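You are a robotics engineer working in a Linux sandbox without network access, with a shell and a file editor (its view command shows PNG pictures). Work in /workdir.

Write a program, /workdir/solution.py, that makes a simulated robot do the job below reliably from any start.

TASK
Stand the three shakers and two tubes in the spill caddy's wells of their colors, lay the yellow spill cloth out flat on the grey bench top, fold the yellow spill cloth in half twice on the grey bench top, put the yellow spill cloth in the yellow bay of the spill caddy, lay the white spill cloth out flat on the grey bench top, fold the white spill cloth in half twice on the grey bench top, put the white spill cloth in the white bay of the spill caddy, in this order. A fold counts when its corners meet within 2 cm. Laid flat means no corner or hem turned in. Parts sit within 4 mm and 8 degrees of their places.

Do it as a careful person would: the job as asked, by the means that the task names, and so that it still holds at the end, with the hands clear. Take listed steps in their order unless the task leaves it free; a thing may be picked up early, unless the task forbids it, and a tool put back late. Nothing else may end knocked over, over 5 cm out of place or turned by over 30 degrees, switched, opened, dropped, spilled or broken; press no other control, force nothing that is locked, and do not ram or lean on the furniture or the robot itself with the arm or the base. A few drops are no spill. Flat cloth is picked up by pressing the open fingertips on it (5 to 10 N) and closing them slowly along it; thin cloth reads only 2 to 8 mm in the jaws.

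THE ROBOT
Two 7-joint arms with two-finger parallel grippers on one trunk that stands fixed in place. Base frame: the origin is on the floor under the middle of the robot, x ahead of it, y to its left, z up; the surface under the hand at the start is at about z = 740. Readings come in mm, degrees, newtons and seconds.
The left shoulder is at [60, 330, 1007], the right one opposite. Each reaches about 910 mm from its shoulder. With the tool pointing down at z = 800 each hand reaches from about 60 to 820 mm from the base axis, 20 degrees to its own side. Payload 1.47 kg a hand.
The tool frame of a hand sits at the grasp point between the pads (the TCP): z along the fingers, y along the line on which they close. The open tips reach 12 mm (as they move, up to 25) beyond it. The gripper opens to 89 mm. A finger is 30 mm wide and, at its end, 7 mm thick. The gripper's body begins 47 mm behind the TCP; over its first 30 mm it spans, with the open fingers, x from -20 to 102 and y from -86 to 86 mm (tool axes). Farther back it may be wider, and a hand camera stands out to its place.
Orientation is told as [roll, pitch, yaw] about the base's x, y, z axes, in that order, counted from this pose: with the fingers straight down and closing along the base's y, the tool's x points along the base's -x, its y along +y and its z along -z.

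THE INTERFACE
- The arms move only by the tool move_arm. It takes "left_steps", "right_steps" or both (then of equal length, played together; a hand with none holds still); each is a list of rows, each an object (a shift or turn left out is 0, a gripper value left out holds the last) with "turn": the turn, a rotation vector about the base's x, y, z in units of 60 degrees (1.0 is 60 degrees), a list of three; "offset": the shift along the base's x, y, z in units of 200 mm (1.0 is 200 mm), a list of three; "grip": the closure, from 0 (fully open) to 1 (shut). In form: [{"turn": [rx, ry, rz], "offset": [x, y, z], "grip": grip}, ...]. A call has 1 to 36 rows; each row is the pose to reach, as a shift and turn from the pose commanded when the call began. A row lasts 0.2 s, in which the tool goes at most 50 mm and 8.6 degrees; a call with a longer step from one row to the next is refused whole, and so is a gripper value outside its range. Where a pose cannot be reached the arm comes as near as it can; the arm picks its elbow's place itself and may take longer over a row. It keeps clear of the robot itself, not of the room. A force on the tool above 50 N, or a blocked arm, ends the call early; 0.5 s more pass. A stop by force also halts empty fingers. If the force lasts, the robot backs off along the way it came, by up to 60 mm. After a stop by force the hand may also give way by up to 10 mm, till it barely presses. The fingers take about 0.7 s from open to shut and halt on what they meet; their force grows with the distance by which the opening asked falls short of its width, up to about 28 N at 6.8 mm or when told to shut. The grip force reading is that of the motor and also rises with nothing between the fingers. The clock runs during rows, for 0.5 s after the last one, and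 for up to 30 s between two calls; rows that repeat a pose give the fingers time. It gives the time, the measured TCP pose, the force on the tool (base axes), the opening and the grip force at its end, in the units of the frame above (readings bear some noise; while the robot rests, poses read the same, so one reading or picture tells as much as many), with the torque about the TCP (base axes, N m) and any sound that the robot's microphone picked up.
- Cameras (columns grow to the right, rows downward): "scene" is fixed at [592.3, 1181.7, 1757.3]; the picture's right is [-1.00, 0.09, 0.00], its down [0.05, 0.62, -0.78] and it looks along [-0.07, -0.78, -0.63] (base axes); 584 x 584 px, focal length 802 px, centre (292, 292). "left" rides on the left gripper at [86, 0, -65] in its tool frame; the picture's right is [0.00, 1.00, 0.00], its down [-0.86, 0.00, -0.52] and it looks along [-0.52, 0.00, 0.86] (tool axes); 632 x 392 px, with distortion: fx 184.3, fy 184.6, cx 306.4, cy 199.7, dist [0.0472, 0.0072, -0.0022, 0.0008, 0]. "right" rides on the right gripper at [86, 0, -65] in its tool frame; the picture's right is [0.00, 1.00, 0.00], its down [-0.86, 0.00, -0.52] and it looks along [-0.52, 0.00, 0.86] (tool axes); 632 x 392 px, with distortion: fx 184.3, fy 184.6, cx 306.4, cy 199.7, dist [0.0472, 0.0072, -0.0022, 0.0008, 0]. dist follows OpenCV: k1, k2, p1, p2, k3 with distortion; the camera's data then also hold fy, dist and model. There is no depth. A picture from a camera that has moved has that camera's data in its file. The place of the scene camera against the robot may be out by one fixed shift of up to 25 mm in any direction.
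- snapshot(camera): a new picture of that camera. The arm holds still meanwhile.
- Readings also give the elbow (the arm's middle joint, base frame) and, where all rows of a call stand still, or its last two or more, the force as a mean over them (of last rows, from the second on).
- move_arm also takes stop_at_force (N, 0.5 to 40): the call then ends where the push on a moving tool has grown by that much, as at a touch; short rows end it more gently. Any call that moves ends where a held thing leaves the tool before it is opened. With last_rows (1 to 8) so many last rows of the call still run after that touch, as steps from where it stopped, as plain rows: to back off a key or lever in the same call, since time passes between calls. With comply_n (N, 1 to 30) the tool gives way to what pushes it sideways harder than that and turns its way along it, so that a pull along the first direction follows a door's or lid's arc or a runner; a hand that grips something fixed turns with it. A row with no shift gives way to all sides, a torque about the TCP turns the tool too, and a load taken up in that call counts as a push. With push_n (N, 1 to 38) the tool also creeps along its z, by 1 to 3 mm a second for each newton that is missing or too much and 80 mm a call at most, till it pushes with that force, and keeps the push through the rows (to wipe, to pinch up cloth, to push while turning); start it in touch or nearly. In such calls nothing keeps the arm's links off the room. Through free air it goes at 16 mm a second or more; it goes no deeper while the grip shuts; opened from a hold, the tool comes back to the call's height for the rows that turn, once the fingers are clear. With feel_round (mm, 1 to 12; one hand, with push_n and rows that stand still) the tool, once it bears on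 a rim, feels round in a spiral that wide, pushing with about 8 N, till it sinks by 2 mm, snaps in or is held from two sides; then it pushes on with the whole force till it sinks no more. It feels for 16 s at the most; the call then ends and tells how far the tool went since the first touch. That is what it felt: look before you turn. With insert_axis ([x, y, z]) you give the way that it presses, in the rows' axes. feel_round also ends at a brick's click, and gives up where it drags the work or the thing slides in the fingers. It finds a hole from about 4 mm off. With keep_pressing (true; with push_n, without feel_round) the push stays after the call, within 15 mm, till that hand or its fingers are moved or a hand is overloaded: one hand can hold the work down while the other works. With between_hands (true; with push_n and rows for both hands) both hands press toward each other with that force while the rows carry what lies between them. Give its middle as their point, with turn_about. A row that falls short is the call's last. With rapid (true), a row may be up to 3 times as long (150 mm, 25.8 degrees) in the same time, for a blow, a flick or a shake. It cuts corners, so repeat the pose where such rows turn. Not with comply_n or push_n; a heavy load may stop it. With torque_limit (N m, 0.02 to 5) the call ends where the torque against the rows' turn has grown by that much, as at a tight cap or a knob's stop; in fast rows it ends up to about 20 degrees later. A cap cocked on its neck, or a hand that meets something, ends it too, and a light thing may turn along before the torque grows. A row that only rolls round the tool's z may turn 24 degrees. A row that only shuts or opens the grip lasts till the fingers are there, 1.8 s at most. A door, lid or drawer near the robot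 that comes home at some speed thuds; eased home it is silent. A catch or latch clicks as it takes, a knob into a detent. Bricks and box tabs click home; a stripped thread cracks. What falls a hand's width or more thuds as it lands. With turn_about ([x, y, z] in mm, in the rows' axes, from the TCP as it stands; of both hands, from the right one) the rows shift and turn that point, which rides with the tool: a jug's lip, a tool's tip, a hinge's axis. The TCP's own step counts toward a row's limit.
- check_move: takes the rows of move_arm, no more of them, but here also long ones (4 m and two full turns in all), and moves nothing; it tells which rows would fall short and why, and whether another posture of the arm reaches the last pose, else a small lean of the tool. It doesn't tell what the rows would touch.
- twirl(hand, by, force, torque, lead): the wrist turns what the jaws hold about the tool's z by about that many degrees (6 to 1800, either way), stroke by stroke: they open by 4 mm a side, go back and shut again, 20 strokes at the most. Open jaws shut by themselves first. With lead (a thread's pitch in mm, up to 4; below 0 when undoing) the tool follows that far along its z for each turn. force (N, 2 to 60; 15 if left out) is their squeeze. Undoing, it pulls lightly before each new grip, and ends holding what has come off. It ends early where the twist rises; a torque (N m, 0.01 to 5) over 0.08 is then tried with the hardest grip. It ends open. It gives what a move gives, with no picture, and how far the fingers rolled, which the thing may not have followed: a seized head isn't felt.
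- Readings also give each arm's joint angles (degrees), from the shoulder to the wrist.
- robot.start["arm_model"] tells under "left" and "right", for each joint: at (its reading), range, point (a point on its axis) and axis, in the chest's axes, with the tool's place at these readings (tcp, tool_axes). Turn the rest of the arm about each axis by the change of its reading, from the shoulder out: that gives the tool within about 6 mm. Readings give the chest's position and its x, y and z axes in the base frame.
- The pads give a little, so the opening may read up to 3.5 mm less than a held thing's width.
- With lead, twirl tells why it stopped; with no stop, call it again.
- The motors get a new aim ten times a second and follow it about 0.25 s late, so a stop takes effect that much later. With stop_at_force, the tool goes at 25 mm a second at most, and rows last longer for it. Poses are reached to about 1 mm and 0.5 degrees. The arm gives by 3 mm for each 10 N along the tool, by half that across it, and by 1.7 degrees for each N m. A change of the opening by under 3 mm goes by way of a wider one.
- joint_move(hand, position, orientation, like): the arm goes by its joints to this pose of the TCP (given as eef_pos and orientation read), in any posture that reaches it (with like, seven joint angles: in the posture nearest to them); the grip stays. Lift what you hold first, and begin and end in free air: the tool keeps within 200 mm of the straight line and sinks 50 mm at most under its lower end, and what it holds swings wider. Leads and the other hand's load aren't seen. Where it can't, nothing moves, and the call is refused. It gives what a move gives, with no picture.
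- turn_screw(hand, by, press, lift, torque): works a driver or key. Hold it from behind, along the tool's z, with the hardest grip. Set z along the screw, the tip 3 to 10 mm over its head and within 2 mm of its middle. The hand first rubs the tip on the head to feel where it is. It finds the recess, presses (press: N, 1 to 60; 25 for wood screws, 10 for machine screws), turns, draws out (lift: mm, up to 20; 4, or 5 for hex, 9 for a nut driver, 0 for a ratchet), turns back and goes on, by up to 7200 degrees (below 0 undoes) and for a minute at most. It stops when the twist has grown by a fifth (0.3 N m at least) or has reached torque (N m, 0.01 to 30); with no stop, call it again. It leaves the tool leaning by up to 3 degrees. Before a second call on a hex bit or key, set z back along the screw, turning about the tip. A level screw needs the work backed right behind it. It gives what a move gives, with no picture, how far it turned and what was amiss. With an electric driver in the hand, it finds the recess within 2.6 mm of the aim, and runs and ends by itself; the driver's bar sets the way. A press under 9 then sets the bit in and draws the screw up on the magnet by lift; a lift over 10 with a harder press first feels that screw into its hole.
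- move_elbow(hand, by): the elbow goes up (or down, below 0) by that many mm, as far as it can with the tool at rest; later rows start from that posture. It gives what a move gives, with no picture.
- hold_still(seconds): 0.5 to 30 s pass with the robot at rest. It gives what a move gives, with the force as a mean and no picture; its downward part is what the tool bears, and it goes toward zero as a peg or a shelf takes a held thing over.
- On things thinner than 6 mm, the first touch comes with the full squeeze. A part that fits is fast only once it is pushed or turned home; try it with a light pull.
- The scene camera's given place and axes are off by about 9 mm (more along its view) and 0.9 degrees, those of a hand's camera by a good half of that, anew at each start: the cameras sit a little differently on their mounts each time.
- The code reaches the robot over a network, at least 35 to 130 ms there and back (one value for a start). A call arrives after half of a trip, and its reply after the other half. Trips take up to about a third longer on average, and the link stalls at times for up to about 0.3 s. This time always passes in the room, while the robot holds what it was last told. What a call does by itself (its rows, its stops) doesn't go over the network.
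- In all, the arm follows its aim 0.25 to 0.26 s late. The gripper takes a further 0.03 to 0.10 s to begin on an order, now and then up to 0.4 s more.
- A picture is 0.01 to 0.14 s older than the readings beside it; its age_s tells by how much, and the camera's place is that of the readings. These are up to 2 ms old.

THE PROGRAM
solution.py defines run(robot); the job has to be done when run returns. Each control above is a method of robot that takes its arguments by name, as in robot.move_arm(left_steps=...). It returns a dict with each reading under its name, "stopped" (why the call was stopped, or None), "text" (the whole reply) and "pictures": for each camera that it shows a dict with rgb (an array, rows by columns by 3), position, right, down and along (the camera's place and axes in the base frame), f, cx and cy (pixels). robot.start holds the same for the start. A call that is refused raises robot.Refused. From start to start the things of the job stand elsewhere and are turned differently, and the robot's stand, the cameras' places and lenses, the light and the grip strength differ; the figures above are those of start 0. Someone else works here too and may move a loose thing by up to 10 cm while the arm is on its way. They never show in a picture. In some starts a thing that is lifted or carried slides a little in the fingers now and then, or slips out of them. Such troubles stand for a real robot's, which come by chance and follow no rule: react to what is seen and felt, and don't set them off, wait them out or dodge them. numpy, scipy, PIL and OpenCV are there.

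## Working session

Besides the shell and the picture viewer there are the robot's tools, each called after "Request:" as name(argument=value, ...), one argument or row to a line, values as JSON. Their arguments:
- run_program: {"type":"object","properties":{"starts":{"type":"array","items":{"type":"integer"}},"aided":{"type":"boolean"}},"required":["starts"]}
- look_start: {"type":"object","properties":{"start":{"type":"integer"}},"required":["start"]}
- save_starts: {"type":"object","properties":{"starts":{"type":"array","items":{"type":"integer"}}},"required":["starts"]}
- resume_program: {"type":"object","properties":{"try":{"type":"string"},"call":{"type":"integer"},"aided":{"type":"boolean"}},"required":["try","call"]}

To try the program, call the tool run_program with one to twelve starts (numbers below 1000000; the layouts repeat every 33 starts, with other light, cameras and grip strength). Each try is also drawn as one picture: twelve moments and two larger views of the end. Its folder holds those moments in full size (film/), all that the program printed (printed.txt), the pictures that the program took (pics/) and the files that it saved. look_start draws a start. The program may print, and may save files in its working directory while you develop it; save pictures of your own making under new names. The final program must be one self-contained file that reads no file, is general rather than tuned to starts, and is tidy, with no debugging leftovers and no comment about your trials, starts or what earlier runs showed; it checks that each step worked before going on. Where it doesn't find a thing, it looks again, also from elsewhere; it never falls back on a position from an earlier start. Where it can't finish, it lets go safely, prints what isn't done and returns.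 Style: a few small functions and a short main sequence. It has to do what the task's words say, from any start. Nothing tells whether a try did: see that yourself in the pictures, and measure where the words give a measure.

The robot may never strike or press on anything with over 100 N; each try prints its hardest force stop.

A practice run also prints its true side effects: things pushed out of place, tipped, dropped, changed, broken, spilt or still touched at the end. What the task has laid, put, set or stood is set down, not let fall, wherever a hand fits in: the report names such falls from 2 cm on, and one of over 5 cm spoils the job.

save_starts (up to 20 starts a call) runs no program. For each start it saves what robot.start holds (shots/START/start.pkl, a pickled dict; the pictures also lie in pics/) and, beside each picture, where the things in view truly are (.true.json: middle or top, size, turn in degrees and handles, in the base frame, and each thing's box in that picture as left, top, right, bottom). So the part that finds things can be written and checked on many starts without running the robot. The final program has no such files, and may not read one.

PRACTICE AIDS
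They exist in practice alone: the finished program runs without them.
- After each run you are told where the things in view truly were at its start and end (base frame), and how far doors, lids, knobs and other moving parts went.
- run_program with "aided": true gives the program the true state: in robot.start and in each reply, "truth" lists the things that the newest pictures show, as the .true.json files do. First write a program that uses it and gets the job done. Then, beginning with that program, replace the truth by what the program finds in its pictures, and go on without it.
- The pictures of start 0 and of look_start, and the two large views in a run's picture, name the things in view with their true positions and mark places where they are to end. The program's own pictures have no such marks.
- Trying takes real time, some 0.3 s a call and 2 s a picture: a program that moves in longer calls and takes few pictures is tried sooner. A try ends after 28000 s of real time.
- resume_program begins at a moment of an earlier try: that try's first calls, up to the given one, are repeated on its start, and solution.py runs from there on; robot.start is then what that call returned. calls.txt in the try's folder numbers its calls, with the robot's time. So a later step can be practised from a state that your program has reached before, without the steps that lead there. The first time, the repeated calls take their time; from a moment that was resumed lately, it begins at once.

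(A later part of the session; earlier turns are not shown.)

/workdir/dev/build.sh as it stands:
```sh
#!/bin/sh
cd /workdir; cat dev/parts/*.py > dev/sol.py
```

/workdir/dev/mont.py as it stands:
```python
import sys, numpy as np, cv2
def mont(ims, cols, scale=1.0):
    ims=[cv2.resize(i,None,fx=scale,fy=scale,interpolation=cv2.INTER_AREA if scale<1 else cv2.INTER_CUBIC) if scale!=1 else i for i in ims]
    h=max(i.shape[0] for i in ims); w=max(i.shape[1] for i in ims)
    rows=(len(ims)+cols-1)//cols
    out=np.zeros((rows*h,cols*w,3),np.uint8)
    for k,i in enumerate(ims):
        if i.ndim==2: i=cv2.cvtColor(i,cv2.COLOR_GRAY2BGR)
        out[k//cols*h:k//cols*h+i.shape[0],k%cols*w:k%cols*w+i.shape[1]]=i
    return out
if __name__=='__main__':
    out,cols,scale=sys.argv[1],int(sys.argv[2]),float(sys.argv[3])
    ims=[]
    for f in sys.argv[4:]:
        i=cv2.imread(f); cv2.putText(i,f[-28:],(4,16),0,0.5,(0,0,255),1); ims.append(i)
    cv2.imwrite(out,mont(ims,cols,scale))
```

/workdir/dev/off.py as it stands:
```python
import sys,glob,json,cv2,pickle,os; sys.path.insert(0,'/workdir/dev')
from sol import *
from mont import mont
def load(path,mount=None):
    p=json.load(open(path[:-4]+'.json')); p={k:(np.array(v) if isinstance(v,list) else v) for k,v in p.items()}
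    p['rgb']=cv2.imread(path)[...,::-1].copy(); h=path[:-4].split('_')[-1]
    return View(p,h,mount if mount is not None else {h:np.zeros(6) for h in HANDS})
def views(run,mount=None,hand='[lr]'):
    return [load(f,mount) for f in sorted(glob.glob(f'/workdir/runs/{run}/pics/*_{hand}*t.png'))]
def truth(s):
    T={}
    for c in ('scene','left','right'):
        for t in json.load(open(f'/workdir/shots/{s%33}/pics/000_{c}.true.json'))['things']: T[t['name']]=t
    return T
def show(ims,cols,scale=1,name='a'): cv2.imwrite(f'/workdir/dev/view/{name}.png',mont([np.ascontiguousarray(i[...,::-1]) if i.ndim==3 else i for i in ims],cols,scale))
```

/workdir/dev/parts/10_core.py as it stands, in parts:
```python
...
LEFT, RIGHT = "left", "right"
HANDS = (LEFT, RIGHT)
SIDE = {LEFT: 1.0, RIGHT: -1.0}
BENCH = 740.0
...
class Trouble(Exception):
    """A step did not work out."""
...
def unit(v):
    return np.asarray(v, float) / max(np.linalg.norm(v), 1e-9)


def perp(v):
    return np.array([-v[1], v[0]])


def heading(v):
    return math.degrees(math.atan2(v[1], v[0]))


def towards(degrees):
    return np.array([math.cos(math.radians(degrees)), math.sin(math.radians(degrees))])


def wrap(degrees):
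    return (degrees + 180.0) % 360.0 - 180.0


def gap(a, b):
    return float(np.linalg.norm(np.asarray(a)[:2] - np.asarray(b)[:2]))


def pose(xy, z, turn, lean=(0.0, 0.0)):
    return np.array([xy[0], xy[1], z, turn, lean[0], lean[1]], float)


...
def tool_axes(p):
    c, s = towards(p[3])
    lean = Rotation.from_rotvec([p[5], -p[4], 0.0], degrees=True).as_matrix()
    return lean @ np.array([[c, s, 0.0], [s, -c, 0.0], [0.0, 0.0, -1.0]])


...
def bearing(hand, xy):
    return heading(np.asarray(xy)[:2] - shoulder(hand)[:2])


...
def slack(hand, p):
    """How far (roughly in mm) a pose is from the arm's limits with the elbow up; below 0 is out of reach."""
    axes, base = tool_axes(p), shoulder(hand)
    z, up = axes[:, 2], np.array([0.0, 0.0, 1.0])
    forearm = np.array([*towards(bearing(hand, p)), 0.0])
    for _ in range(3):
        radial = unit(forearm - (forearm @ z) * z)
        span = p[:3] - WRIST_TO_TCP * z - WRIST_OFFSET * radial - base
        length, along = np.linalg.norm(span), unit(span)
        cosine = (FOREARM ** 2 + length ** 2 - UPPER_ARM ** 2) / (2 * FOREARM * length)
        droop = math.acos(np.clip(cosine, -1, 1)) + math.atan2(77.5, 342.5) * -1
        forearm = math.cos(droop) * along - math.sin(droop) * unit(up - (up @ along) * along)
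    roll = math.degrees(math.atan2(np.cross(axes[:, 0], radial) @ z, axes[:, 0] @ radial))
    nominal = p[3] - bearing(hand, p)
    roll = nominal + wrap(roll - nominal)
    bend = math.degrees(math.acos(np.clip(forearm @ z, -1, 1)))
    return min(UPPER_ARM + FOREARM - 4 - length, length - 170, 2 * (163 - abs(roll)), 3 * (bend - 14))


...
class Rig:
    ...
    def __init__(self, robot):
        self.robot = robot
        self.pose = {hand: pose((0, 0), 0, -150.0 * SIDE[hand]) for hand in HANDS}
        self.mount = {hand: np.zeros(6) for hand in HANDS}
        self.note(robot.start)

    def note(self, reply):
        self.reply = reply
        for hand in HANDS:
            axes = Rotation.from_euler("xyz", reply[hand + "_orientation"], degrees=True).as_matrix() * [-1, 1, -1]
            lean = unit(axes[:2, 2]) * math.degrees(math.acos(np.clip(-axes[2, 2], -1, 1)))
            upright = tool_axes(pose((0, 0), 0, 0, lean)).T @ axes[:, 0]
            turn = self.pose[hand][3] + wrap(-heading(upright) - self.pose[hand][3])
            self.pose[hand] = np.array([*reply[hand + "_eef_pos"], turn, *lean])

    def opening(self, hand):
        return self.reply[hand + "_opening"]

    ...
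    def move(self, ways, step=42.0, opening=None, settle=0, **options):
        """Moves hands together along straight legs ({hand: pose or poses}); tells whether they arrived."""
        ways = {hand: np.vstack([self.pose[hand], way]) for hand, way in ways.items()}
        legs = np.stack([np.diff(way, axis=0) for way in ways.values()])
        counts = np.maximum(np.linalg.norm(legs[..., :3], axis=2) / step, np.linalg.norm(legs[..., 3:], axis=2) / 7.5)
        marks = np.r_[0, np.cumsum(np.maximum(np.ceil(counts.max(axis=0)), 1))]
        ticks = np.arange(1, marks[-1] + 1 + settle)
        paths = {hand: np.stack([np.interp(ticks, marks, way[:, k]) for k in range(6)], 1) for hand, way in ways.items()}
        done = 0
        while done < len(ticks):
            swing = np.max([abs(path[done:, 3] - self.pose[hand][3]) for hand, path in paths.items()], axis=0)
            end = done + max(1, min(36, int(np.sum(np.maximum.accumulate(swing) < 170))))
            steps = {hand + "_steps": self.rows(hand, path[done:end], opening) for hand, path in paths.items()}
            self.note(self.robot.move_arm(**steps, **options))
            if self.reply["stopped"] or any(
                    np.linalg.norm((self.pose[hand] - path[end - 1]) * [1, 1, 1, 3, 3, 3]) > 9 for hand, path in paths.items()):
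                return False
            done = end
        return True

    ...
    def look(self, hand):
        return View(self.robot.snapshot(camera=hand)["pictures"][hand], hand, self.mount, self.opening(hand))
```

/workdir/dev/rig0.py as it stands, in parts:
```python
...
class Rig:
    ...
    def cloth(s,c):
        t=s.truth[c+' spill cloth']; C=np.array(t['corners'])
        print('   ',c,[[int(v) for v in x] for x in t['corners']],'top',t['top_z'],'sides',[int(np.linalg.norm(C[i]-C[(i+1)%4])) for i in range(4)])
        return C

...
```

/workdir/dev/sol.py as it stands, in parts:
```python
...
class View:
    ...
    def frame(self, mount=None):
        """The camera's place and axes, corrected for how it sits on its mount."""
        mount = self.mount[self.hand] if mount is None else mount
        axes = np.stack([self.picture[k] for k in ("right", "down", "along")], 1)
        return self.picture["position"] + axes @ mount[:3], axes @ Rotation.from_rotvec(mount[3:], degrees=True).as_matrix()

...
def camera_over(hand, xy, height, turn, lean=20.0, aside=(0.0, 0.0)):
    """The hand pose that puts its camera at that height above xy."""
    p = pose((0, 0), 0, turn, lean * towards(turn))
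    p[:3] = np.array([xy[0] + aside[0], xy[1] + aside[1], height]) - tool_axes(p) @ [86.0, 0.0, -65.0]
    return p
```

View /workdir/dev/view/a.png

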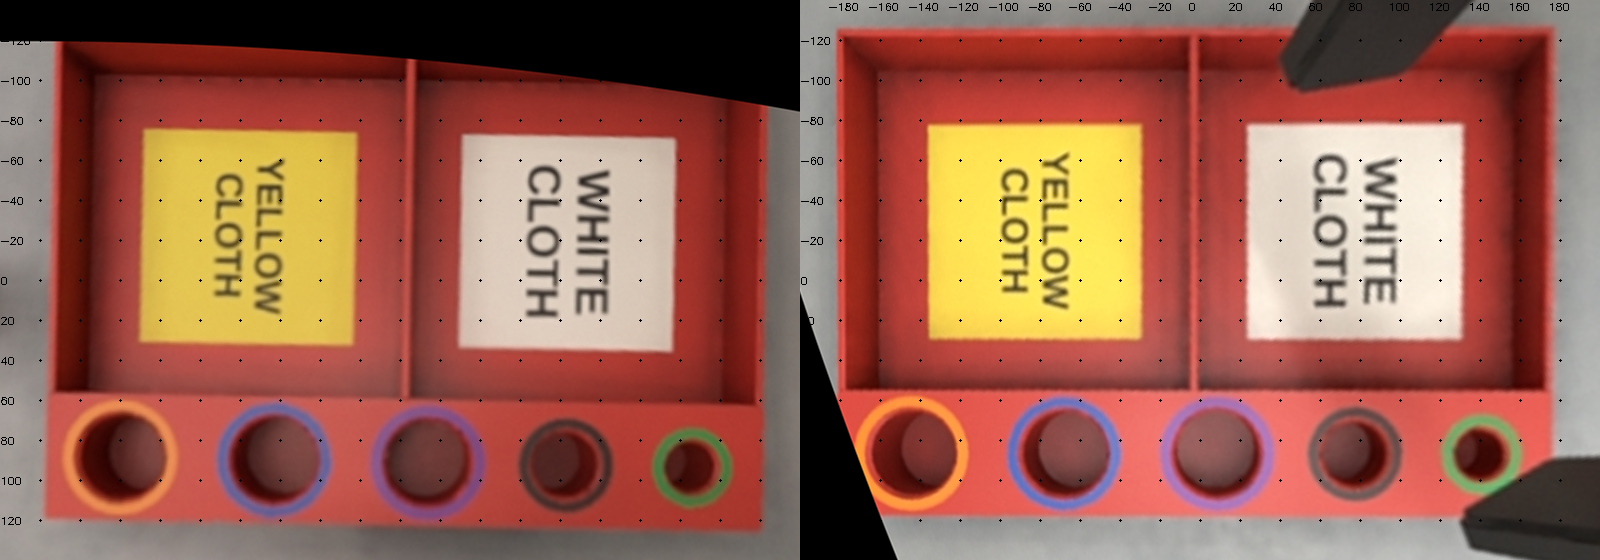

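```bash
cd /workdir; python3 - <<'E'
s=open('dev/parts/10_core.py').read()
s=s.replace("""        self.pose = {hand: pose((0, 0), 0, -150.0 * SIDE[hand]) for hand in HANDS}
        self.mount = {hand: np.zeros(6) for hand in HANDS}
""","""        self.pose = {}
        self.mount = {hand: np.zeros(6) for hand in HANDS}
        self.balance = {hand: np.ones(3) for hand in HANDS}
""")
s=s.replace("""            turn = self.pose[hand][3] + wrap(-heading(upright) - self.pose[hand][3])
            self.pose[hand] = np.array([*reply[hand + "_eef_pos"], turn, *lean])
""","""            place = reply[hand + "_eef_pos"]
            rough = bearing(hand, place) + SIDE[hand] * reply[hand + "_joint angles"][6]
            self.pose[hand] = np.array([*place, rough + wrap(-heading(upright) - rough), *lean])
""")
s=s.replace("""            if self.reply["stopped"] or any(
                    np.linalg.norm((self.pose[hand] - path[end - 1]) * [1, 1, 1, 3, 3, 3]) > 9 for hand, path in paths.items()):
                return False
""","""            if self.reply["stopped"] or any(np.linalg.norm(self.pose[hand] - path[end - 1]) > 22 for hand, path in paths.items()):
                return False
""")
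s=s.replace("""        return View(self.robot.snapshot(camera=hand)["pictures"][hand], hand, self.mount, self.opening(hand))""",
"""        picture = self.robot.snapshot(camera=hand)["pictures"][hand]
        return View(picture, self.mount[hand], self.balance[hand], self.pose[hand], self.opening(hand))""")
s=s.replace("math.acos(np.clip(cosine, -1, 1)) + math.atan2(77.5, 342.5) * -1","math.acos(np.clip(cosine, -1, 1)) + math.atan2(77.5, 342.5)")
open('dev/parts/10_core.py','w').write(s)
E
cat > dev/parts/20_view.py <<'E'
# ---------------------------------------------------------------- pictures

CAMERA_IN_TOOL = np.array([86.0, 0.0, -65.0])


class Grid:
    """A level raster over the bench: the first index runs along x, the second along y."""

    def __init__(self, low, high, step):
        self.low, self.step = np.array(low[:2], float), step
        counts = np.round((np.array(high[:2]) - self.low) / step).astype(int) + 1
        self.xy = self.low + step * np.stack(np.indices(counts), -1)

    @classmethod
    def around(cls, centre, reach, step):
        return cls(np.array(centre[:2]) - reach, np.array(centre[:2]) + reach, step)

    def at(self, z):
        return np.dstack([self.xy, np.full(self.xy.shape[:2], float(z))])

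    def place(self, index):
        return self.low + self.step * np.asarray(index, float)

    def peak(self, score):
        """Place and height of the highest point of a score map, finer than the raster."""
        index = np.array(np.unravel_index(np.argmax(score), score.shape))
        fine = index.astype(float)
        for axis, d in enumerate(np.eye(2, dtype=int)):
            if 0 < index[axis] < score.shape[axis] - 1:
                a, b, c = (score[tuple(index + k * d)] for k in (-1, 0, 1))
                fine[axis] += 0.5 * (a - c) / min(a - 2 * b + c, -1e-9)
        return self.place(fine), float(score.max())


BENCH_GRID = Grid((150, -950), (1100, 750), 4.0)


def box_corners(x, y, z):
    return np.array(list(itertools.product(x, y, z)), float)


class View:
    """One picture of a hand camera; `mount` and `balance` are that camera's corrections."""

    def __init__(self, picture, mount, balance, hand_pose, opening):
        self.picture, self.mount, self.balance = picture, mount, balance
        self.rgb = np.asarray(picture["rgb"], np.float32)
        self.clear = np.zeros(self.rgb.shape[:2], np.uint8)
        self.clear[2:-2, 2:-2] = 1
        half, parts = opening / 2, [box_corners((-40, 46), (-75, 75), (-62, -42))]
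        for side in (-1, 1):
            parts.append(box_corners((-21, 21), (side * (half - 7), side * (half + 19)), (-25, 22 if half > 40 else 31)))
            parts.append(box_corners((-24, 24), (side * (half - 7), side * (half + 44)), (-60, -14)))
        for part in parts:
            outline = self.pixels(hand_pose[:3] + part @ tool_axes(hand_pose).T, np.zeros(6))
            cv2.fillConvexPoly(self.clear, cv2.convexHull(outline.astype(np.int32)), 0)

    def frame(self, mount=None):
        mount = self.mount if mount is None else mount
        axes = np.stack([self.picture[k] for k in ("right", "down", "along")], 1)
        return self.picture["position"] + axes @ mount[:3], axes @ Rotation.from_rotvec(mount[3:], degrees=True).as_matrix()

    @property
    def place(self):
        return self.frame()[0]

    def pixels(self, points, mount=None):
        place, axes = self.frame(mount)
        local = (points - place) @ axes
        depth = np.maximum(local[..., 2], 1e-3)
        x, y = np.clip(local[..., 0] / depth, -2.5, 2.5), np.clip(local[..., 1] / depth, -2.5, 2.5)
        k1, k2, p1, p2, k3 = self.picture.get("dist", np.zeros(5))
        r2 = x * x + y * y
        radial = 1 + r2 * (k1 + r2 * (k2 + r2 * k3))
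        u = x * radial + 2 * p1 * x * y + p2 * (r2 + 2 * x * x)
        v = y * radial + p1 * (r2 + 2 * y * y) + 2 * p2 * x * y
        f = self.picture["f"]
        return np.stack([f * u + self.picture["cx"], self.picture.get("fy", f) * v + self.picture["cy"]], -1)

    def sample(self, points):
        """Colours at a 2-D array of points, balanced so that the bench is grey, and which points are in sight."""
        uv = self.pixels(points).astype(np.float32)
        rgb = cv2.remap(self.rgb, uv, None, cv2.INTER_CUBIC, borderMode=cv2.BORDER_REPLICATE)
        return (np.clip(rgb, 1, 255) * self.balance).astype(np.float32), cv2.remap(self.clear, uv, None, cv2.INTER_NEAREST) > 0

    def steepness(self, points):
        """Cosine of the angle between the line of sight and straight down."""
        rays = self.place - points
        return rays[..., 2] / np.linalg.norm(rays, axis=-1)


def hue_and_saturation(rgb):
    hsv = cv2.cvtColor(rgb, cv2.COLOR_RGB2HSV)
    return hsv[..., 0], hsv[..., 1]


HUES = {"red": (3, 13, 0.38), "orange": (27, 11, 0.45), "yellow": (50, 13, 0.33),
        "green": (125, 35, 0.28), "blue": (220, 20, 0.30), "purple": (280, 28, 0.26)}


def coloured(rgb, colour):
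    hue, saturation = hue_and_saturation(rgb)
    if colour == "black":
        return (rgb.max(-1) < 0.62 * np.median(rgb.max(-1))) & (saturation < 0.3)
    middle, spread, least = HUES[colour]
    return (abs(wrap(hue - middle)) < spread) & (saturation > least) & (rgb.max(-1) > 25)


def warmth(rgb):
    """Log ratio of red to blue: zero on the bench, whatever the shade, and above it on white cloth."""
    return np.log(rgb[..., 0] / rgb[..., 2])


def mosaic(views, grid, z, feature):
    """Mean of a feature over the views, each counting by how steeply it looks; and where any of them sees."""
    points = grid.at(z)
    total, weights = 0.0, 0.0
    for view in views:
        rgb, seen = view.sample(points)
        weight = seen * np.maximum(view.steepness(points) - 0.35, 0) ** 4
        total, weights = total + weight * feature(rgb), weights + weight
    return (total / np.maximum(weights, 1e-12)).astype(np.float32), weights > 0


def biggest_blob(mask):
    labels, count = ndimage.label(mask)
    return labels == 1 + np.argmax(np.bincount(labels.ravel(), minlength=2)[1:]) if count else mask


def edge_match(view, centre, feature, shape, search):
    """Slides an outline over the level of `centre`, to where the feature steps up most on entering it.

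    shape(offsets) gives the signed distance from the outline and which parts of it count.
    Returns the place and the height of the step, which is zero if the outline is out of sight.
    """
    size, step = 36.0, 0.75
    distance, used = shape(Grid.around((0, 0), size, step).xy)
    kernel = (-distance * np.exp(-distance ** 2 / 4.5) * used).astype(np.float32)
    grid = Grid.around(centre, size + step * round(search / step), step)
    rgb, seen = view.sample(grid.at(centre[2]))
    total = abs(kernel).sum()
    score = cv2.matchTemplate(feature(rgb).astype(np.float32), kernel * 2 / total, cv2.TM_CCORR)
    hidden = cv2.matchTemplate((~seen).astype(np.float32), abs(kernel) / total, cv2.TM_CCORR)
    inner = Grid(grid.low + size, grid.xy[-1, -1] - size, step)
    place, strength = inner.peak(score * (hidden < 0.02))
    inside = abs(place - centre[:2]).max() < step * (round(search / step) - 0.6)
    return np.array([*place, centre[2]]), strength * inside


def camera_over(xy, height, turn, lean):
    """The hand pose that puts its camera at that height above xy."""
    p = pose((0, 0), 0, turn, lean * towards(turn))
    p[:3] = np.array([xy[0], xy[1], height]) - tool_axes(p) @ CAMERA_IN_TOOL
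    return p


E
cat > dev/parts/30_find.py <<'E'
# ---------------------------------------------------------------- finding the bench, the caddy and the bottles

RIM, FLOOR = BENCH + 32.0, BENCH + 4.0
CADDY_HALF = np.array([124.0, 182.0])
LABEL_HALF = 60.0
BAYS = {"yellow": (-30.0, -90.0), "white": (-30.0, 90.0)}
BOTTLES = {                 # radius, height, place of its well in the caddy
    "green": (12.0, 80.0, (92.0, 145.0)),
    "black": (16.0, 80.0, (92.0, 82.0)),
    "purple": (21.0, 95.0, (92.0, 12.0)),
    "blue": (21.0, 95.0, (92.0, -65.0)),
    "orange": (21.0, 95.0, (92.0, -142.0)),
}
RING_WIDTH = 8.0            # a well's coloured ring ends this far outside its bottle


def balance_colours(view):
    """Sets the camera's colour balance so that the bench under it comes out grey."""
    rgb, seen = view.sample(Grid.around(view.place, 200, 4.0).at(BENCH))
    logs = np.log(rgb[seen & (hue_and_saturation(rgb)[1] < 0.3)])
    tints = logs - logs.mean(axis=1, keepdims=True)
    cool = tints[:, 0] - tints[:, 2]
    view.balance *= np.exp(-np.median(tints[cool < np.percentile(cool, 25) + 0.03], axis=0))


def looks_like_bench(rgb):
    smooth = cv2.GaussianBlur(rgb, (0, 0), 1.0)
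    grey = (abs(warmth(smooth)) < 0.045) & (hue_and_saturation(smooth)[1] < 0.06)
    return grey & (smooth[..., 1] > 0.55 * np.median(smooth[grey][:, 1])) if grey.any() else grey


def find_bench(views):
    """The lowest and the highest corner of the grey bench top."""
    grey, seen = mosaic(views, BENCH_GRID, BENCH, looks_like_bench)
    top = biggest_blob(ndimage.binary_opening((grey > 0.5) & seen, iterations=3))
    spans = [np.flatnonzero(top.sum(axis=1 - axis) > 25) for axis in (0, 1)]
    if not all(map(len, spans)):
        raise Trouble("the bench top is not in sight")
    return BENCH_GRID.place([s[0] for s in spans]), BENCH_GRID.place([s[-1] for s in spans])


def on_caddy(caddy, local, z):
    """A point given in the caddy's own axes; a caddy is [x, y, turn]."""
    u = towards(caddy[2])
    return np.array([*(caddy[:2] + local[0] * u + local[1] * perp(u)), z])


def in_caddy_axes(caddy, xy):
    u = towards(caddy[2])
    return (xy - caddy[:2]) @ np.stack([u, perp(u)], 1)


def beyond_caddy(caddy, xy):
    """Distance of points from the caddy's outline, below zero inside."""
    over = abs(in_caddy_axes(caddy, xy)) - CADDY_HALF
    return np.linalg.norm(np.maximum(over, 0), axis=-1) + np.minimum(over.max(axis=-1), 0)


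def spot_caddy(views):
    """The caddy's rough place, from the pattern of its red parts; None if it is not in sight."""
    red, seen = mosaic(views, BENCH_GRID, RIM - 12, lambda rgb: coloured(rgb, "red"))
    signed, offsets = (2 * red - 1) * seen, Grid.around((0, 0), 240, BENCH_GRID.step).xy
    found = []
    for turn in range(0, 360, 3):
        caddy = np.array([0.0, 0.0, turn])
        outside = beyond_caddy(caddy, offsets)
        pattern = np.where(outside < 0, 1.0, -1.0 * (outside < 24))
        for bay in BAYS.values():
            pattern[abs(in_caddy_axes(caddy, offsets) - bay).max(-1) < LABEL_HALF] = -1
        score = cv2.filter2D(signed, -1, (pattern / abs(pattern).sum()).astype(np.float32), borderType=cv2.BORDER_CONSTANT)
        place, fit = BENCH_GRID.peak(score)
        found.append((fit, *place, turn))
    return np.array(max(found)[1:]) if max(found)[0] > 0.35 else None


def caddy_marks(view, caddy, search):
    """Well rings and label corners in the picture, each as (point in the caddy's axes, pixel)."""
    def not_red(rgb):
        return (rgb[..., 1:].max(-1) - 0.45 * rgb[..., 0]) / np.median(rgb[..., 0])

    def ring(radius):
        return lambda xy: (np.linalg.norm(xy, axis=-1) - radius, 1.0)

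    def corner(signs):
        def shape(xy):
            out = in_caddy_axes(np.array([0, 0, caddy[2]]), xy) * signs
            return out.max(-1), out.min(-1) > -28
        return shape

    marks = [((*well, RIM), ring(radius + RING_WIDTH), 0.07) for radius, _, well in BOTTLES.values()]
    marks += [((*(bay + LABEL_HALF * signs), FLOOR), corner(signs), 0.25)
              for bay in BAYS.values() for signs in np.array(list(itertools.product((-1, 1), repeat=2)))]
    found = []
    for local, shape, least in marks:
        point = on_caddy(caddy, local, local[2])
        if view.steepness(point) > 0.62:
            point, strength = edge_match(view, point, not_red, shape, search)
            if strength > least:
                found.append((local, view.pixels(point)))
    return found


def fit_caddy(views, caddy, calibrate=False):
    """The caddy's exact place from its marks, or None; `calibrate` also corrects the camera's mount."""
    mount = views[0].mount
    for search in (15, 6):
        marks = [(view, *mark) for view in views for mark in caddy_marks(view, caddy, search)]
        if len(marks) < (12 if calibrate else 3):
            return None

        def misfit(x):
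            errors = [view.pixels(on_caddy(x, local, local[2]), x[3:] if calibrate else None) - pixel for view, local, pixel in marks]
            return np.r_[np.ravel(errors), 0.25 * x[3:] / [4, 4, 4, 0.5, 0.5, 0.5] if calibrate else []]

        x = np.r_[caddy, mount] if calibrate else caddy
        for scale in (3.0, 0.4):
            x = optimize.least_squares(misfit, x, loss="cauchy", f_scale=scale).x
        caddy = x[:3]
        if calibrate:
            mount[:] = x[3:]
    agreeing = np.linalg.norm(misfit(x)[:2 * len(marks)].reshape(-1, 2), axis=1) < 1.3
    fit_caddy.debug = (len(marks), agreeing.sum(), np.median(abs(misfit(x))), marks)  #DEV
    return caddy if agreeing.sum() >= max(3, 0.55 * len(marks)) else None


def spot_cap(views, colour, top, grid, allowed=True):
    """Where a cap of that colour fills its disc at that height and ends on its far side; None if nowhere."""
    radius, points = BOTTLES[colour][0], grid.at(top)
    offsets = np.linalg.norm(Grid.around((0, 0), grid.step * round((radius + 4) / grid.step), grid.step).xy, axis=-1)
    disc = (offsets < radius - 1.5).astype(np.float32)
    total, weights = 0.0, 0.0
    for view in views:
        rgb, seen = view.sample(points)
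        mask = (coloured(rgb, colour) & seen).astype(np.float32)
        away = np.radians(np.degrees(np.arctan2(*(grid.xy - view.place[:2]).transpose(2, 0, 1)[::-1])))
        index, beyond = np.indices(mask.shape, np.float32), 0.0
        for turn in np.radians([-100, -50, 0, 50, 100]):
            shifted = index + (radius + 6) / grid.step * np.stack([np.cos(away + turn), np.sin(away + turn)])
            beyond = beyond + ndimage.map_coordinates(mask, shifted, order=1) / 5
        weight = ndimage.binary_erosion(seen, disc) * np.maximum(view.steepness(points) - 0.4, 0) ** 2
        total, weights = total + weight * (cv2.filter2D(mask, -1, disc / disc.sum()) - 0.7 * beyond), weights + weight
    place, fit = grid.peak(ndimage.gaussian_filter(total / (weights + 0.004) * allowed, 0.7))
    spot_cap.debug = fit  #DEV
    return place if fit > 0.6 else None


def measure_cap(view, colour, top, near):
    """The exact middle of a cap within reach of `near`, or None."""
    rough = spot_cap([view], colour, top, Grid.around(near, 150, 2.0))
    if rough is None:
        return None
    radius, away = BOTTLES[colour][0], rough - view.place[:2]
    own = np.median(view.sample(Grid.around(rough, radius / 2, 1.0).at(top))[0], axis=(0, 1))

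    def likeness(rgb):
        apart = np.linalg.norm(rgb - own, axis=-1)
        return -np.minimum(apart / np.percentile(apart, 70), 1.0)

    def far_rim(xy):
        r = np.linalg.norm(xy, axis=-1)
        return r - radius, (xy @ unit(away) > -0.25 * r) | (np.linalg.norm(away) < radius)

    point, strength = edge_match(view, np.array([*rough, top]), likeness, far_rim, 7)
    return point[:2] if strength > 0.2 else rough


E
dev/build.sh; python3 - <<'E'
s=open('/workdir/dev/off.py').read()
s=s.replace(s[s.index("def load"):s.index("def truth")],'''class Cams:
    def __init__(s): s.mount={h:np.zeros(6) for h in HANDS}; s.balance={h:np.ones(3) for h in HANDS}
def load(path,cams=None,opening=88.6):
    p=json.load(open(path[:-4]+'.json')); p={k:(np.array(v) if isinstance(v,list) else v) for k,v in p.items()}
    p['rgb']=cv2.imread(path)[...,::-1].copy(); h=path[:-4].split('_')[-1]; cams=cams or Cams()
    A=np.stack([p['right'],p['down'],p['along']],1)@np.array([[0,-.8558,-.5172],[1,0,0],[0,-.5172,.8558]]).T
    lean=unit(A[:2,2])*math.degrees(math.acos(np.clip(-A[2,2],-1,1))); t=-heading(tool_axes(pose((0,0),0,0,lean)).T@A[:,0])
    v=View(p,cams.mount[h],cams.balance[h],np.array([*(p['position']-A@CAMERA_IN_TOOL),t,*lean]),opening); v.hand=h; v.path=path; return v
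def views(run,cams=None,hand='[lr]'):
    cams=cams or Cams()
    return [load(f,cams) for f in sorted(glob.glob(f'/workdir/runs/{run}/pics/*_{hand}*t.png'))]
''')
open('/workdir/dev/off.py','w').write(s)
E
cat > dev/t1.py <<'E'
from off import *
import time
np.set_printoptions(precision=2,suppress=True,linewidth=200)
res={}
for s in (8,9,17,19,27,29):
    t0=time.time()
    T=truth(s); V=views(f'010_start{s}'); Rv=[v for v in V if v.hand==RIGHT]
    balance_colours(V[2]); balance_colours(V[3])
    lo,hi=find_bench(V[:6]); b=np.array(T['grey bench top']['top'][:2])
    c=spot_caddy(V[:6]); c2=fit_caddy(Rv[1:7],c,True); tc=np.r_[T['spill caddy']['centre'][:2],T['spill caddy']['yaw']%360]
    print(s,'bench',lo-b+[395,596],hi-b-[395,596],'caddy',c-tc,None if c2 is None else c2-tc,fit_caddy.debug[:3],'mount',Rv[0].mount)
    for v,l,px in fit_caddy.debug[3]:
        J=np.stack([v.pixels(on_caddy(c2,np.array(l[:2])+d,l[2]))-v.pixels(on_caddy(c2,l,l[2])) for d in np.eye(2)],1)
        res.setdefault(l,[]).append(np.linalg.solve(J,px-v.pixels(on_caddy(c2,l,l[2]))))
    ok=(BENCH_GRID.xy>lo).all(-1)&(BENCH_GRID.xy<hi).all(-1); o=[]
    for col in BOTTLES:
        t=np.array([x for n,x in T.items() if n.startswith(col) and 'bay' not in n][0]['centre'][:2]); top=BENCH+BOTTLES[col][1]
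        p=spot_cap(V[:6],col,top,BENCH_GRID,ok); f=spot_cap.debug
        v=min(Rv[7:],key=lambda v:gap(v.place,t)); q=measure_cap(v,col,top,t)
        o.append(f"{col} {None if p is None else np.round(p-t)} {f:.2f} {None if q is None else np.round(q-t,1)} d{gap(v.place,t):.0f} {spot_cap.debug:.2f}")
    print('    ',' | '.join(o),round(time.time()-t0,1))
for l,r in res.items(): print(np.array(l),len(r),np.median(r,0),np.median(abs(r-np.median(r,0)),0))
E
cd dev; python3 t1.py
```

```text
8 bench [-6.  0.] [  0. 252.] caddy [-0.03 -0.36 -2.  ] [ 0.48  0.11 -0.1 ] (55, np.int64(54), np.float64(0.20206083559119747)) mount [-4.66  3.03 -2.91  0.36 -0.26 -0.14]
     green [-0. -0.] 0.84 [0.8 1. ] d4 0.94 | black None 0.57 None d7 0.57 | purple [-2.  0.] 0.92 [0.6 2. ] d5 0.97 | blue [-0. -0.] 0.92 [ 0.4 -0.4] d3 0.97 | orange [ 0. -1.] 0.93 [0.6 0.4] d5 0.97 3.2
9 bench [-10.  12.] [-4. 12.] caddy [-1.13  2.01 -1.  ] [ 0.74  0.07 -0.32] (54, np.int64(53), np.float64(0.16847863894219017)) mount [ 1.57 -0.85 -4.71  0.14  0.07 -0.56]
     green [-0. -0.] 0.87 [0.9 2.4] d6 0.94 | black None 0.59 None d3 0.51 | purple [ 1. -1.] 0.89 [-2.3  0.8] d1 0.97 | blue [-2.  1.] 0.91 [1.4 1.3] d3 0.98 | orange [-1. -0.] 0.93 [0.4 0. ] d3 0.97 3.2
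17 bench [0. 6.] [-10.  10.] caddy [-2.43 -3.25 -1.  ] [-0.2  -0.41 -0.51] (62, np.int64(60), np.float64(0.17161986097761428)) mount [-2.39  1.92 -2.81  0.09  0.06 -0.52]
     green [-1.  0.] 0.82 [-0.5  1.6] d4 0.94 | black None 0.53 None d4 0.57 | purple [-0. -0.] 0.90 [-1.2  0.7] d3 0.97 | blue [1. 1.] 0.88 [-0.2  1.1] d2 0.97 | orange None 0.34 [-0.8  0.4] d2 0.98 3.2
19 bench [  0. -10.] [-10.   6.] caddy [ 9.81 -1.48 -1.  ] [-0.24 -0.43 -0.3 ] (58, np.int64(55), np.float64(0.19861794290039825)) mount [ 2.04  4.02 12.94 -0.17 -0.56  0.27]
     green [2. 4.] 0.63 [-0.3 -0. ] d8 0.93 | black [-1. -0.] 0.79 None d7 0.52 | purple None 0.22 [1.  1.1] d8 0.97 | blue [-0. -0.] 0.88 [-1.2  0.2] d6 0.97 | orange [2. 3.] 0.86 [-0.2 -0.8] d3 0.97 3.2
27 bench [ 6. 16.] [-24. 352.] caddy [-0.12  0.7  -2.  ] [ 0.35 -0.24 -0.24] (59, np.int64(59), np.float64(0.22757006189064555)) mount [-3.66  1.91 -6.53 -0.19 -0.22 -0.26]
     green [-0.  4.] 0.69 [1.4 0.5] d4 0.94 | black None 0.57 None d9 0.41 | purple [0. 1.] 0.86 [0.8 2.9] d3 0.97 | blue [0. 0.] 0.92 [1.  0.6] d7 0.97 | orange [ 0. -1.] 0.90 [0.6 0.3] d1 0.97 3.4
29 bench [-6.  0.] [4. 4.] caddy [0.09 2.41 0.  ] [0.04 0.35 0.02] (49, np.int64(47), np.float64(0.1341051737340706)) mount [-3.8  -0.13  1.8   0.26  0.01 -0.04]
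     green [ 0. -0.] 0.84 [-0.3  2.4] d4 0.94 | black [-0.  1.] 0.86 None d6 0.40 | purple [-3.  1.] 0.92 [2.  1.4] d2 0.98 | blue [-0.  0.] 0.92 [ 0.7 -0.9] d7 0.97 | orange [-1. -1.] 0.93 [0.2 0.3] d2 0.97 3.3
[ 92. 145. 772.] 21 [-0.16  0.81] [0.16 0.17]
[ 92.  12. 772.] 33 [-0.22  0.08] [0.1  0.14]
[ 92. -65. 772.] 30 [-0.17 -0.59] [0.11 0.16]
[  92. -142.  772.] 24 [-0.15 -1.43] [0.22 0.2 ]
[ -90. -150.  744.] 22 [-0.11 -0.05] [0.13 0.19]
[-90. -30. 744.] 25 [-0.08  0.27] [0.16 0.22]
[  30. -150.  744.] 25 [0.44 0.13] [0.18 0.12]
[ 30. -30. 744.] 34 [0.39 0.38] [0.15 0.21]
[-90.  30. 744.] 24 [-0.18 -0.44] [0.2  0.24]
[ 30.  30. 744.] 33 [ 0.23 -0.25] [0.15 0.15]
[ 30. 150. 744.] 26 [0.26 0.19] [0.18 0.14]
[ 92.  82. 772.] 19 [-0.18 -0.08] [0.11 0.12]
[-90. 150. 744.] 21 [-0.24  0.13] [0.16 0.14]
```

```bash
cd /workdir; ls; ls dev dev/parts runs; cat dev/build.sh
```

```text
dev
pics
runs
shots
solution.py
start0
dev:
__pycache__
build.sh
cl0.py
dbg.py
mont.py
off.py
parts
rig0.py
sol.py
t1.py
view

dev/parts:
10_core.py
20_view.py
30_find.py

runs:
003_start0
004_start0
005_start0
006_start0
007_start0
008_start0
009_start0
009_start33
009_start66
009_start99
010_start17
010_start19
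010_start20
010_start27
010_start29
010_start5
010_start8
010_start9
#!/bin/sh
cd /workdir; cat dev/parts/*.py > dev/sol.py
```

```bash
cd /workdir; cat dev/parts/10_core.py
```

```text
"""Stock the spill caddy: stand the bottles in their wells, then flatten, fold and stow both cloths.

A hand pose is [x, y, z, turn, lean_x, lean_y] in mm and degrees: `turn` is the compass direction of
the hand's camera side, and `lean` is the way and angle by which the fingers point off straight down.
"""
import itertools
import math

import cv2
import numpy as np
from scipy import ndimage, optimize
from scipy.spatial.transform import Rotation

LEFT, RIGHT = "left", "right"
HANDS = (LEFT, RIGHT)
SIDE = {LEFT: 1.0, RIGHT: -1.0}
BENCH = 740.0
TIP = 24.5                  # the nearly shut fingertips reach this far beyond the TCP
FULL_OPEN = 88.6
TRAVEL = 990.0              # TCP height at which a hand, or a bottle in it, clears everything


class Trouble(Exception):
    """A step did not work out."""


# ---------------------------------------------------------------- geometry

def unit(v):
    return np.asarray(v, float) / max(np.linalg.norm(v), 1e-9)


def perp(v):
    return np.array([-v[1], v[0]])


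def heading(v):
    return math.degrees(math.atan2(v[1], v[0]))


def towards(degrees):
    return np.array([math.cos(math.radians(degrees)), math.sin(math.radians(degrees))])


def wrap(degrees):
    return (degrees + 180.0) % 360.0 - 180.0


def gap(a, b):
    return float(np.linalg.norm(np.asarray(a)[:2] - np.asarray(b)[:2]))


def pose(xy, z, turn, lean=(0.0, 0.0)):
    return np.array([xy[0], xy[1], z, turn, lean[0], lean[1]], float)


def raised(p, dz):
    return p + [0, 0, dz, 0, 0, 0]


def at_height(p, z):
    return raised(p, z - p[2])


def tool_axes(p):
    c, s = towards(p[3])
    lean = Rotation.from_rotvec([p[5], -p[4], 0.0], degrees=True).as_matrix()
    return lean @ np.array([[c, s, 0.0], [s, -c, 0.0], [0.0, 0.0, -1.0]])


# ---------------------------------------------------------------- the arms

UPPER_ARM, FOREARM, WRIST_OFFSET, WRIST_TO_TCP = 297.7, 351.2, 76.0, 247.0


def shoulder(hand):
    return np.array([60.0, 330.0 * SIDE[hand], 1007.0])


def bearing(hand, xy):
    return heading(np.asarray(xy)[:2] - shoulder(hand)[:2])


def wrist_turn(hand, xy, direction):
    """The value of `turn` for that direction which lies within the wrist's range at xy."""
    return bearing(hand, xy) + wrap(direction - bearing(hand, xy))


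def slack(hand, p):
    """How far (roughly in mm) a pose is from the arm's limits with the elbow up; below 0 is out of reach."""
    axes, base = tool_axes(p), shoulder(hand)
    z, up = axes[:, 2], np.array([0.0, 0.0, 1.0])
    forearm = np.array([*towards(bearing(hand, p)), 0.0])
    for _ in range(3):
        radial = unit(forearm - (forearm @ z) * z)
        span = p[:3] - WRIST_TO_TCP * z - WRIST_OFFSET * radial - base
        length, along = np.linalg.norm(span), unit(span)
        cosine = (FOREARM ** 2 + length ** 2 - UPPER_ARM ** 2) / (2 * FOREARM * length)
        droop = math.acos(np.clip(cosine, -1, 1)) + math.atan2(77.5, 342.5)
        forearm = math.cos(droop) * along - math.sin(droop) * unit(up - (up @ along) * along)
    roll = math.degrees(math.atan2(np.cross(axes[:, 0], radial) @ z, axes[:, 0] @ radial))
    nominal = p[3] - bearing(hand, p)
    roll = nominal + wrap(roll - nominal)
    bend = math.degrees(math.acos(np.clip(forearm @ z, -1, 1)))
    return min(UPPER_ARM + FOREARM - 4 - length, length - 170, 2 * (163 - abs(roll)), 3 * (bend - 14))


def way_slack(hand, poses):
    """The least slack along straight moves through the poses."""
    halves = [(a + b) / 2 for a, b in zip(poses, poses[1:])]
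    return min(slack(hand, p) for p in [*poses, *halves])


def closure(opening):
    return float(np.clip(1 - opening / FULL_OPEN, 0, 1))


class Rig:
    """The robot, with its latest readings and the corrections found for its hand cameras."""

    def __init__(self, robot):
        self.robot = robot
        self.pose = {}
        self.mount = {hand: np.zeros(6) for hand in HANDS}
        self.balance = {hand: np.ones(3) for hand in HANDS}
        self.note(robot.start)

    def note(self, reply):
        self.reply = reply
        for hand in HANDS:
            axes = Rotation.from_euler("xyz", reply[hand + "_orientation"], degrees=True).as_matrix() * [-1, 1, -1]
            lean = unit(axes[:2, 2]) * math.degrees(math.acos(np.clip(-axes[2, 2], -1, 1)))
            upright = tool_axes(pose((0, 0), 0, 0, lean)).T @ axes[:, 0]
            place = reply[hand + "_eef_pos"]
            rough = bearing(hand, place) + SIDE[hand] * reply[hand + "_joint angles"][6]
            self.pose[hand] = np.array([*place, rough + wrap(-heading(upright) - rough), *lean])

    def opening(self, hand):
        return self.reply[hand + "_opening"]

    def force(self, hand):
        return np.array(self.reply[hand + "_contact_force"])

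    def rows(self, hand, path, opening):
        start = self.pose[hand]
        back = tool_axes(start).T
        grip = {} if opening is None else {"grip": closure(opening)}
        return [{"offset": ((p - start)[:3] / 200).tolist(),
                 "turn": (Rotation.from_matrix(tool_axes(p) @ back).as_rotvec(degrees=True) / 60).tolist(), **grip}
                for p in path]

    def move(self, ways, step=42.0, opening=None, settle=0, **options):
        """Moves hands together along straight legs ({hand: pose or poses}); tells whether they arrived."""
        ways = {hand: np.vstack([self.pose[hand], way]) for hand, way in ways.items()}
        legs = np.stack([np.diff(way, axis=0) for way in ways.values()])
        counts = np.maximum(np.linalg.norm(legs[..., :3], axis=2) / step, np.linalg.norm(legs[..., 3:], axis=2) / 7.5)
        marks = np.r_[0, np.cumsum(np.maximum(np.ceil(counts.max(axis=0)), 1))]
        ticks = np.arange(1, marks[-1] + 1 + settle)
        paths = {hand: np.stack([np.interp(ticks, marks, way[:, k]) for k in range(6)], 1) for hand, way in ways.items()}
        done = 0
        while done < len(ticks):
            swing = np.max([abs(path[done:, 3] - self.pose[hand][3]) for hand, path in paths.items()], axis=0)
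            end = done + max(1, min(36, int(np.sum(np.maximum.accumulate(swing) < 170))))
            steps = {hand + "_steps": self.rows(hand, path[done:end], opening) for hand, path in paths.items()}
            self.note(self.robot.move_arm(**steps, **options))
            if self.reply["stopped"] or any(np.linalg.norm(self.pose[hand] - path[end - 1]) > 22 for hand, path in paths.items()):
                return False
            done = end
        return True

    def fingers(self, hands, openings, **options):
        rows = [{"grip": closure(opening)} for opening in openings]
        self.note(self.robot.move_arm(**{hand + "_steps": rows for hand in hands}, **options))

    def look(self, hand):
        picture = self.robot.snapshot(camera=hand)["pictures"][hand]
        return View(picture, self.mount[hand], self.balance[hand], self.pose[hand], self.opening(hand))
```

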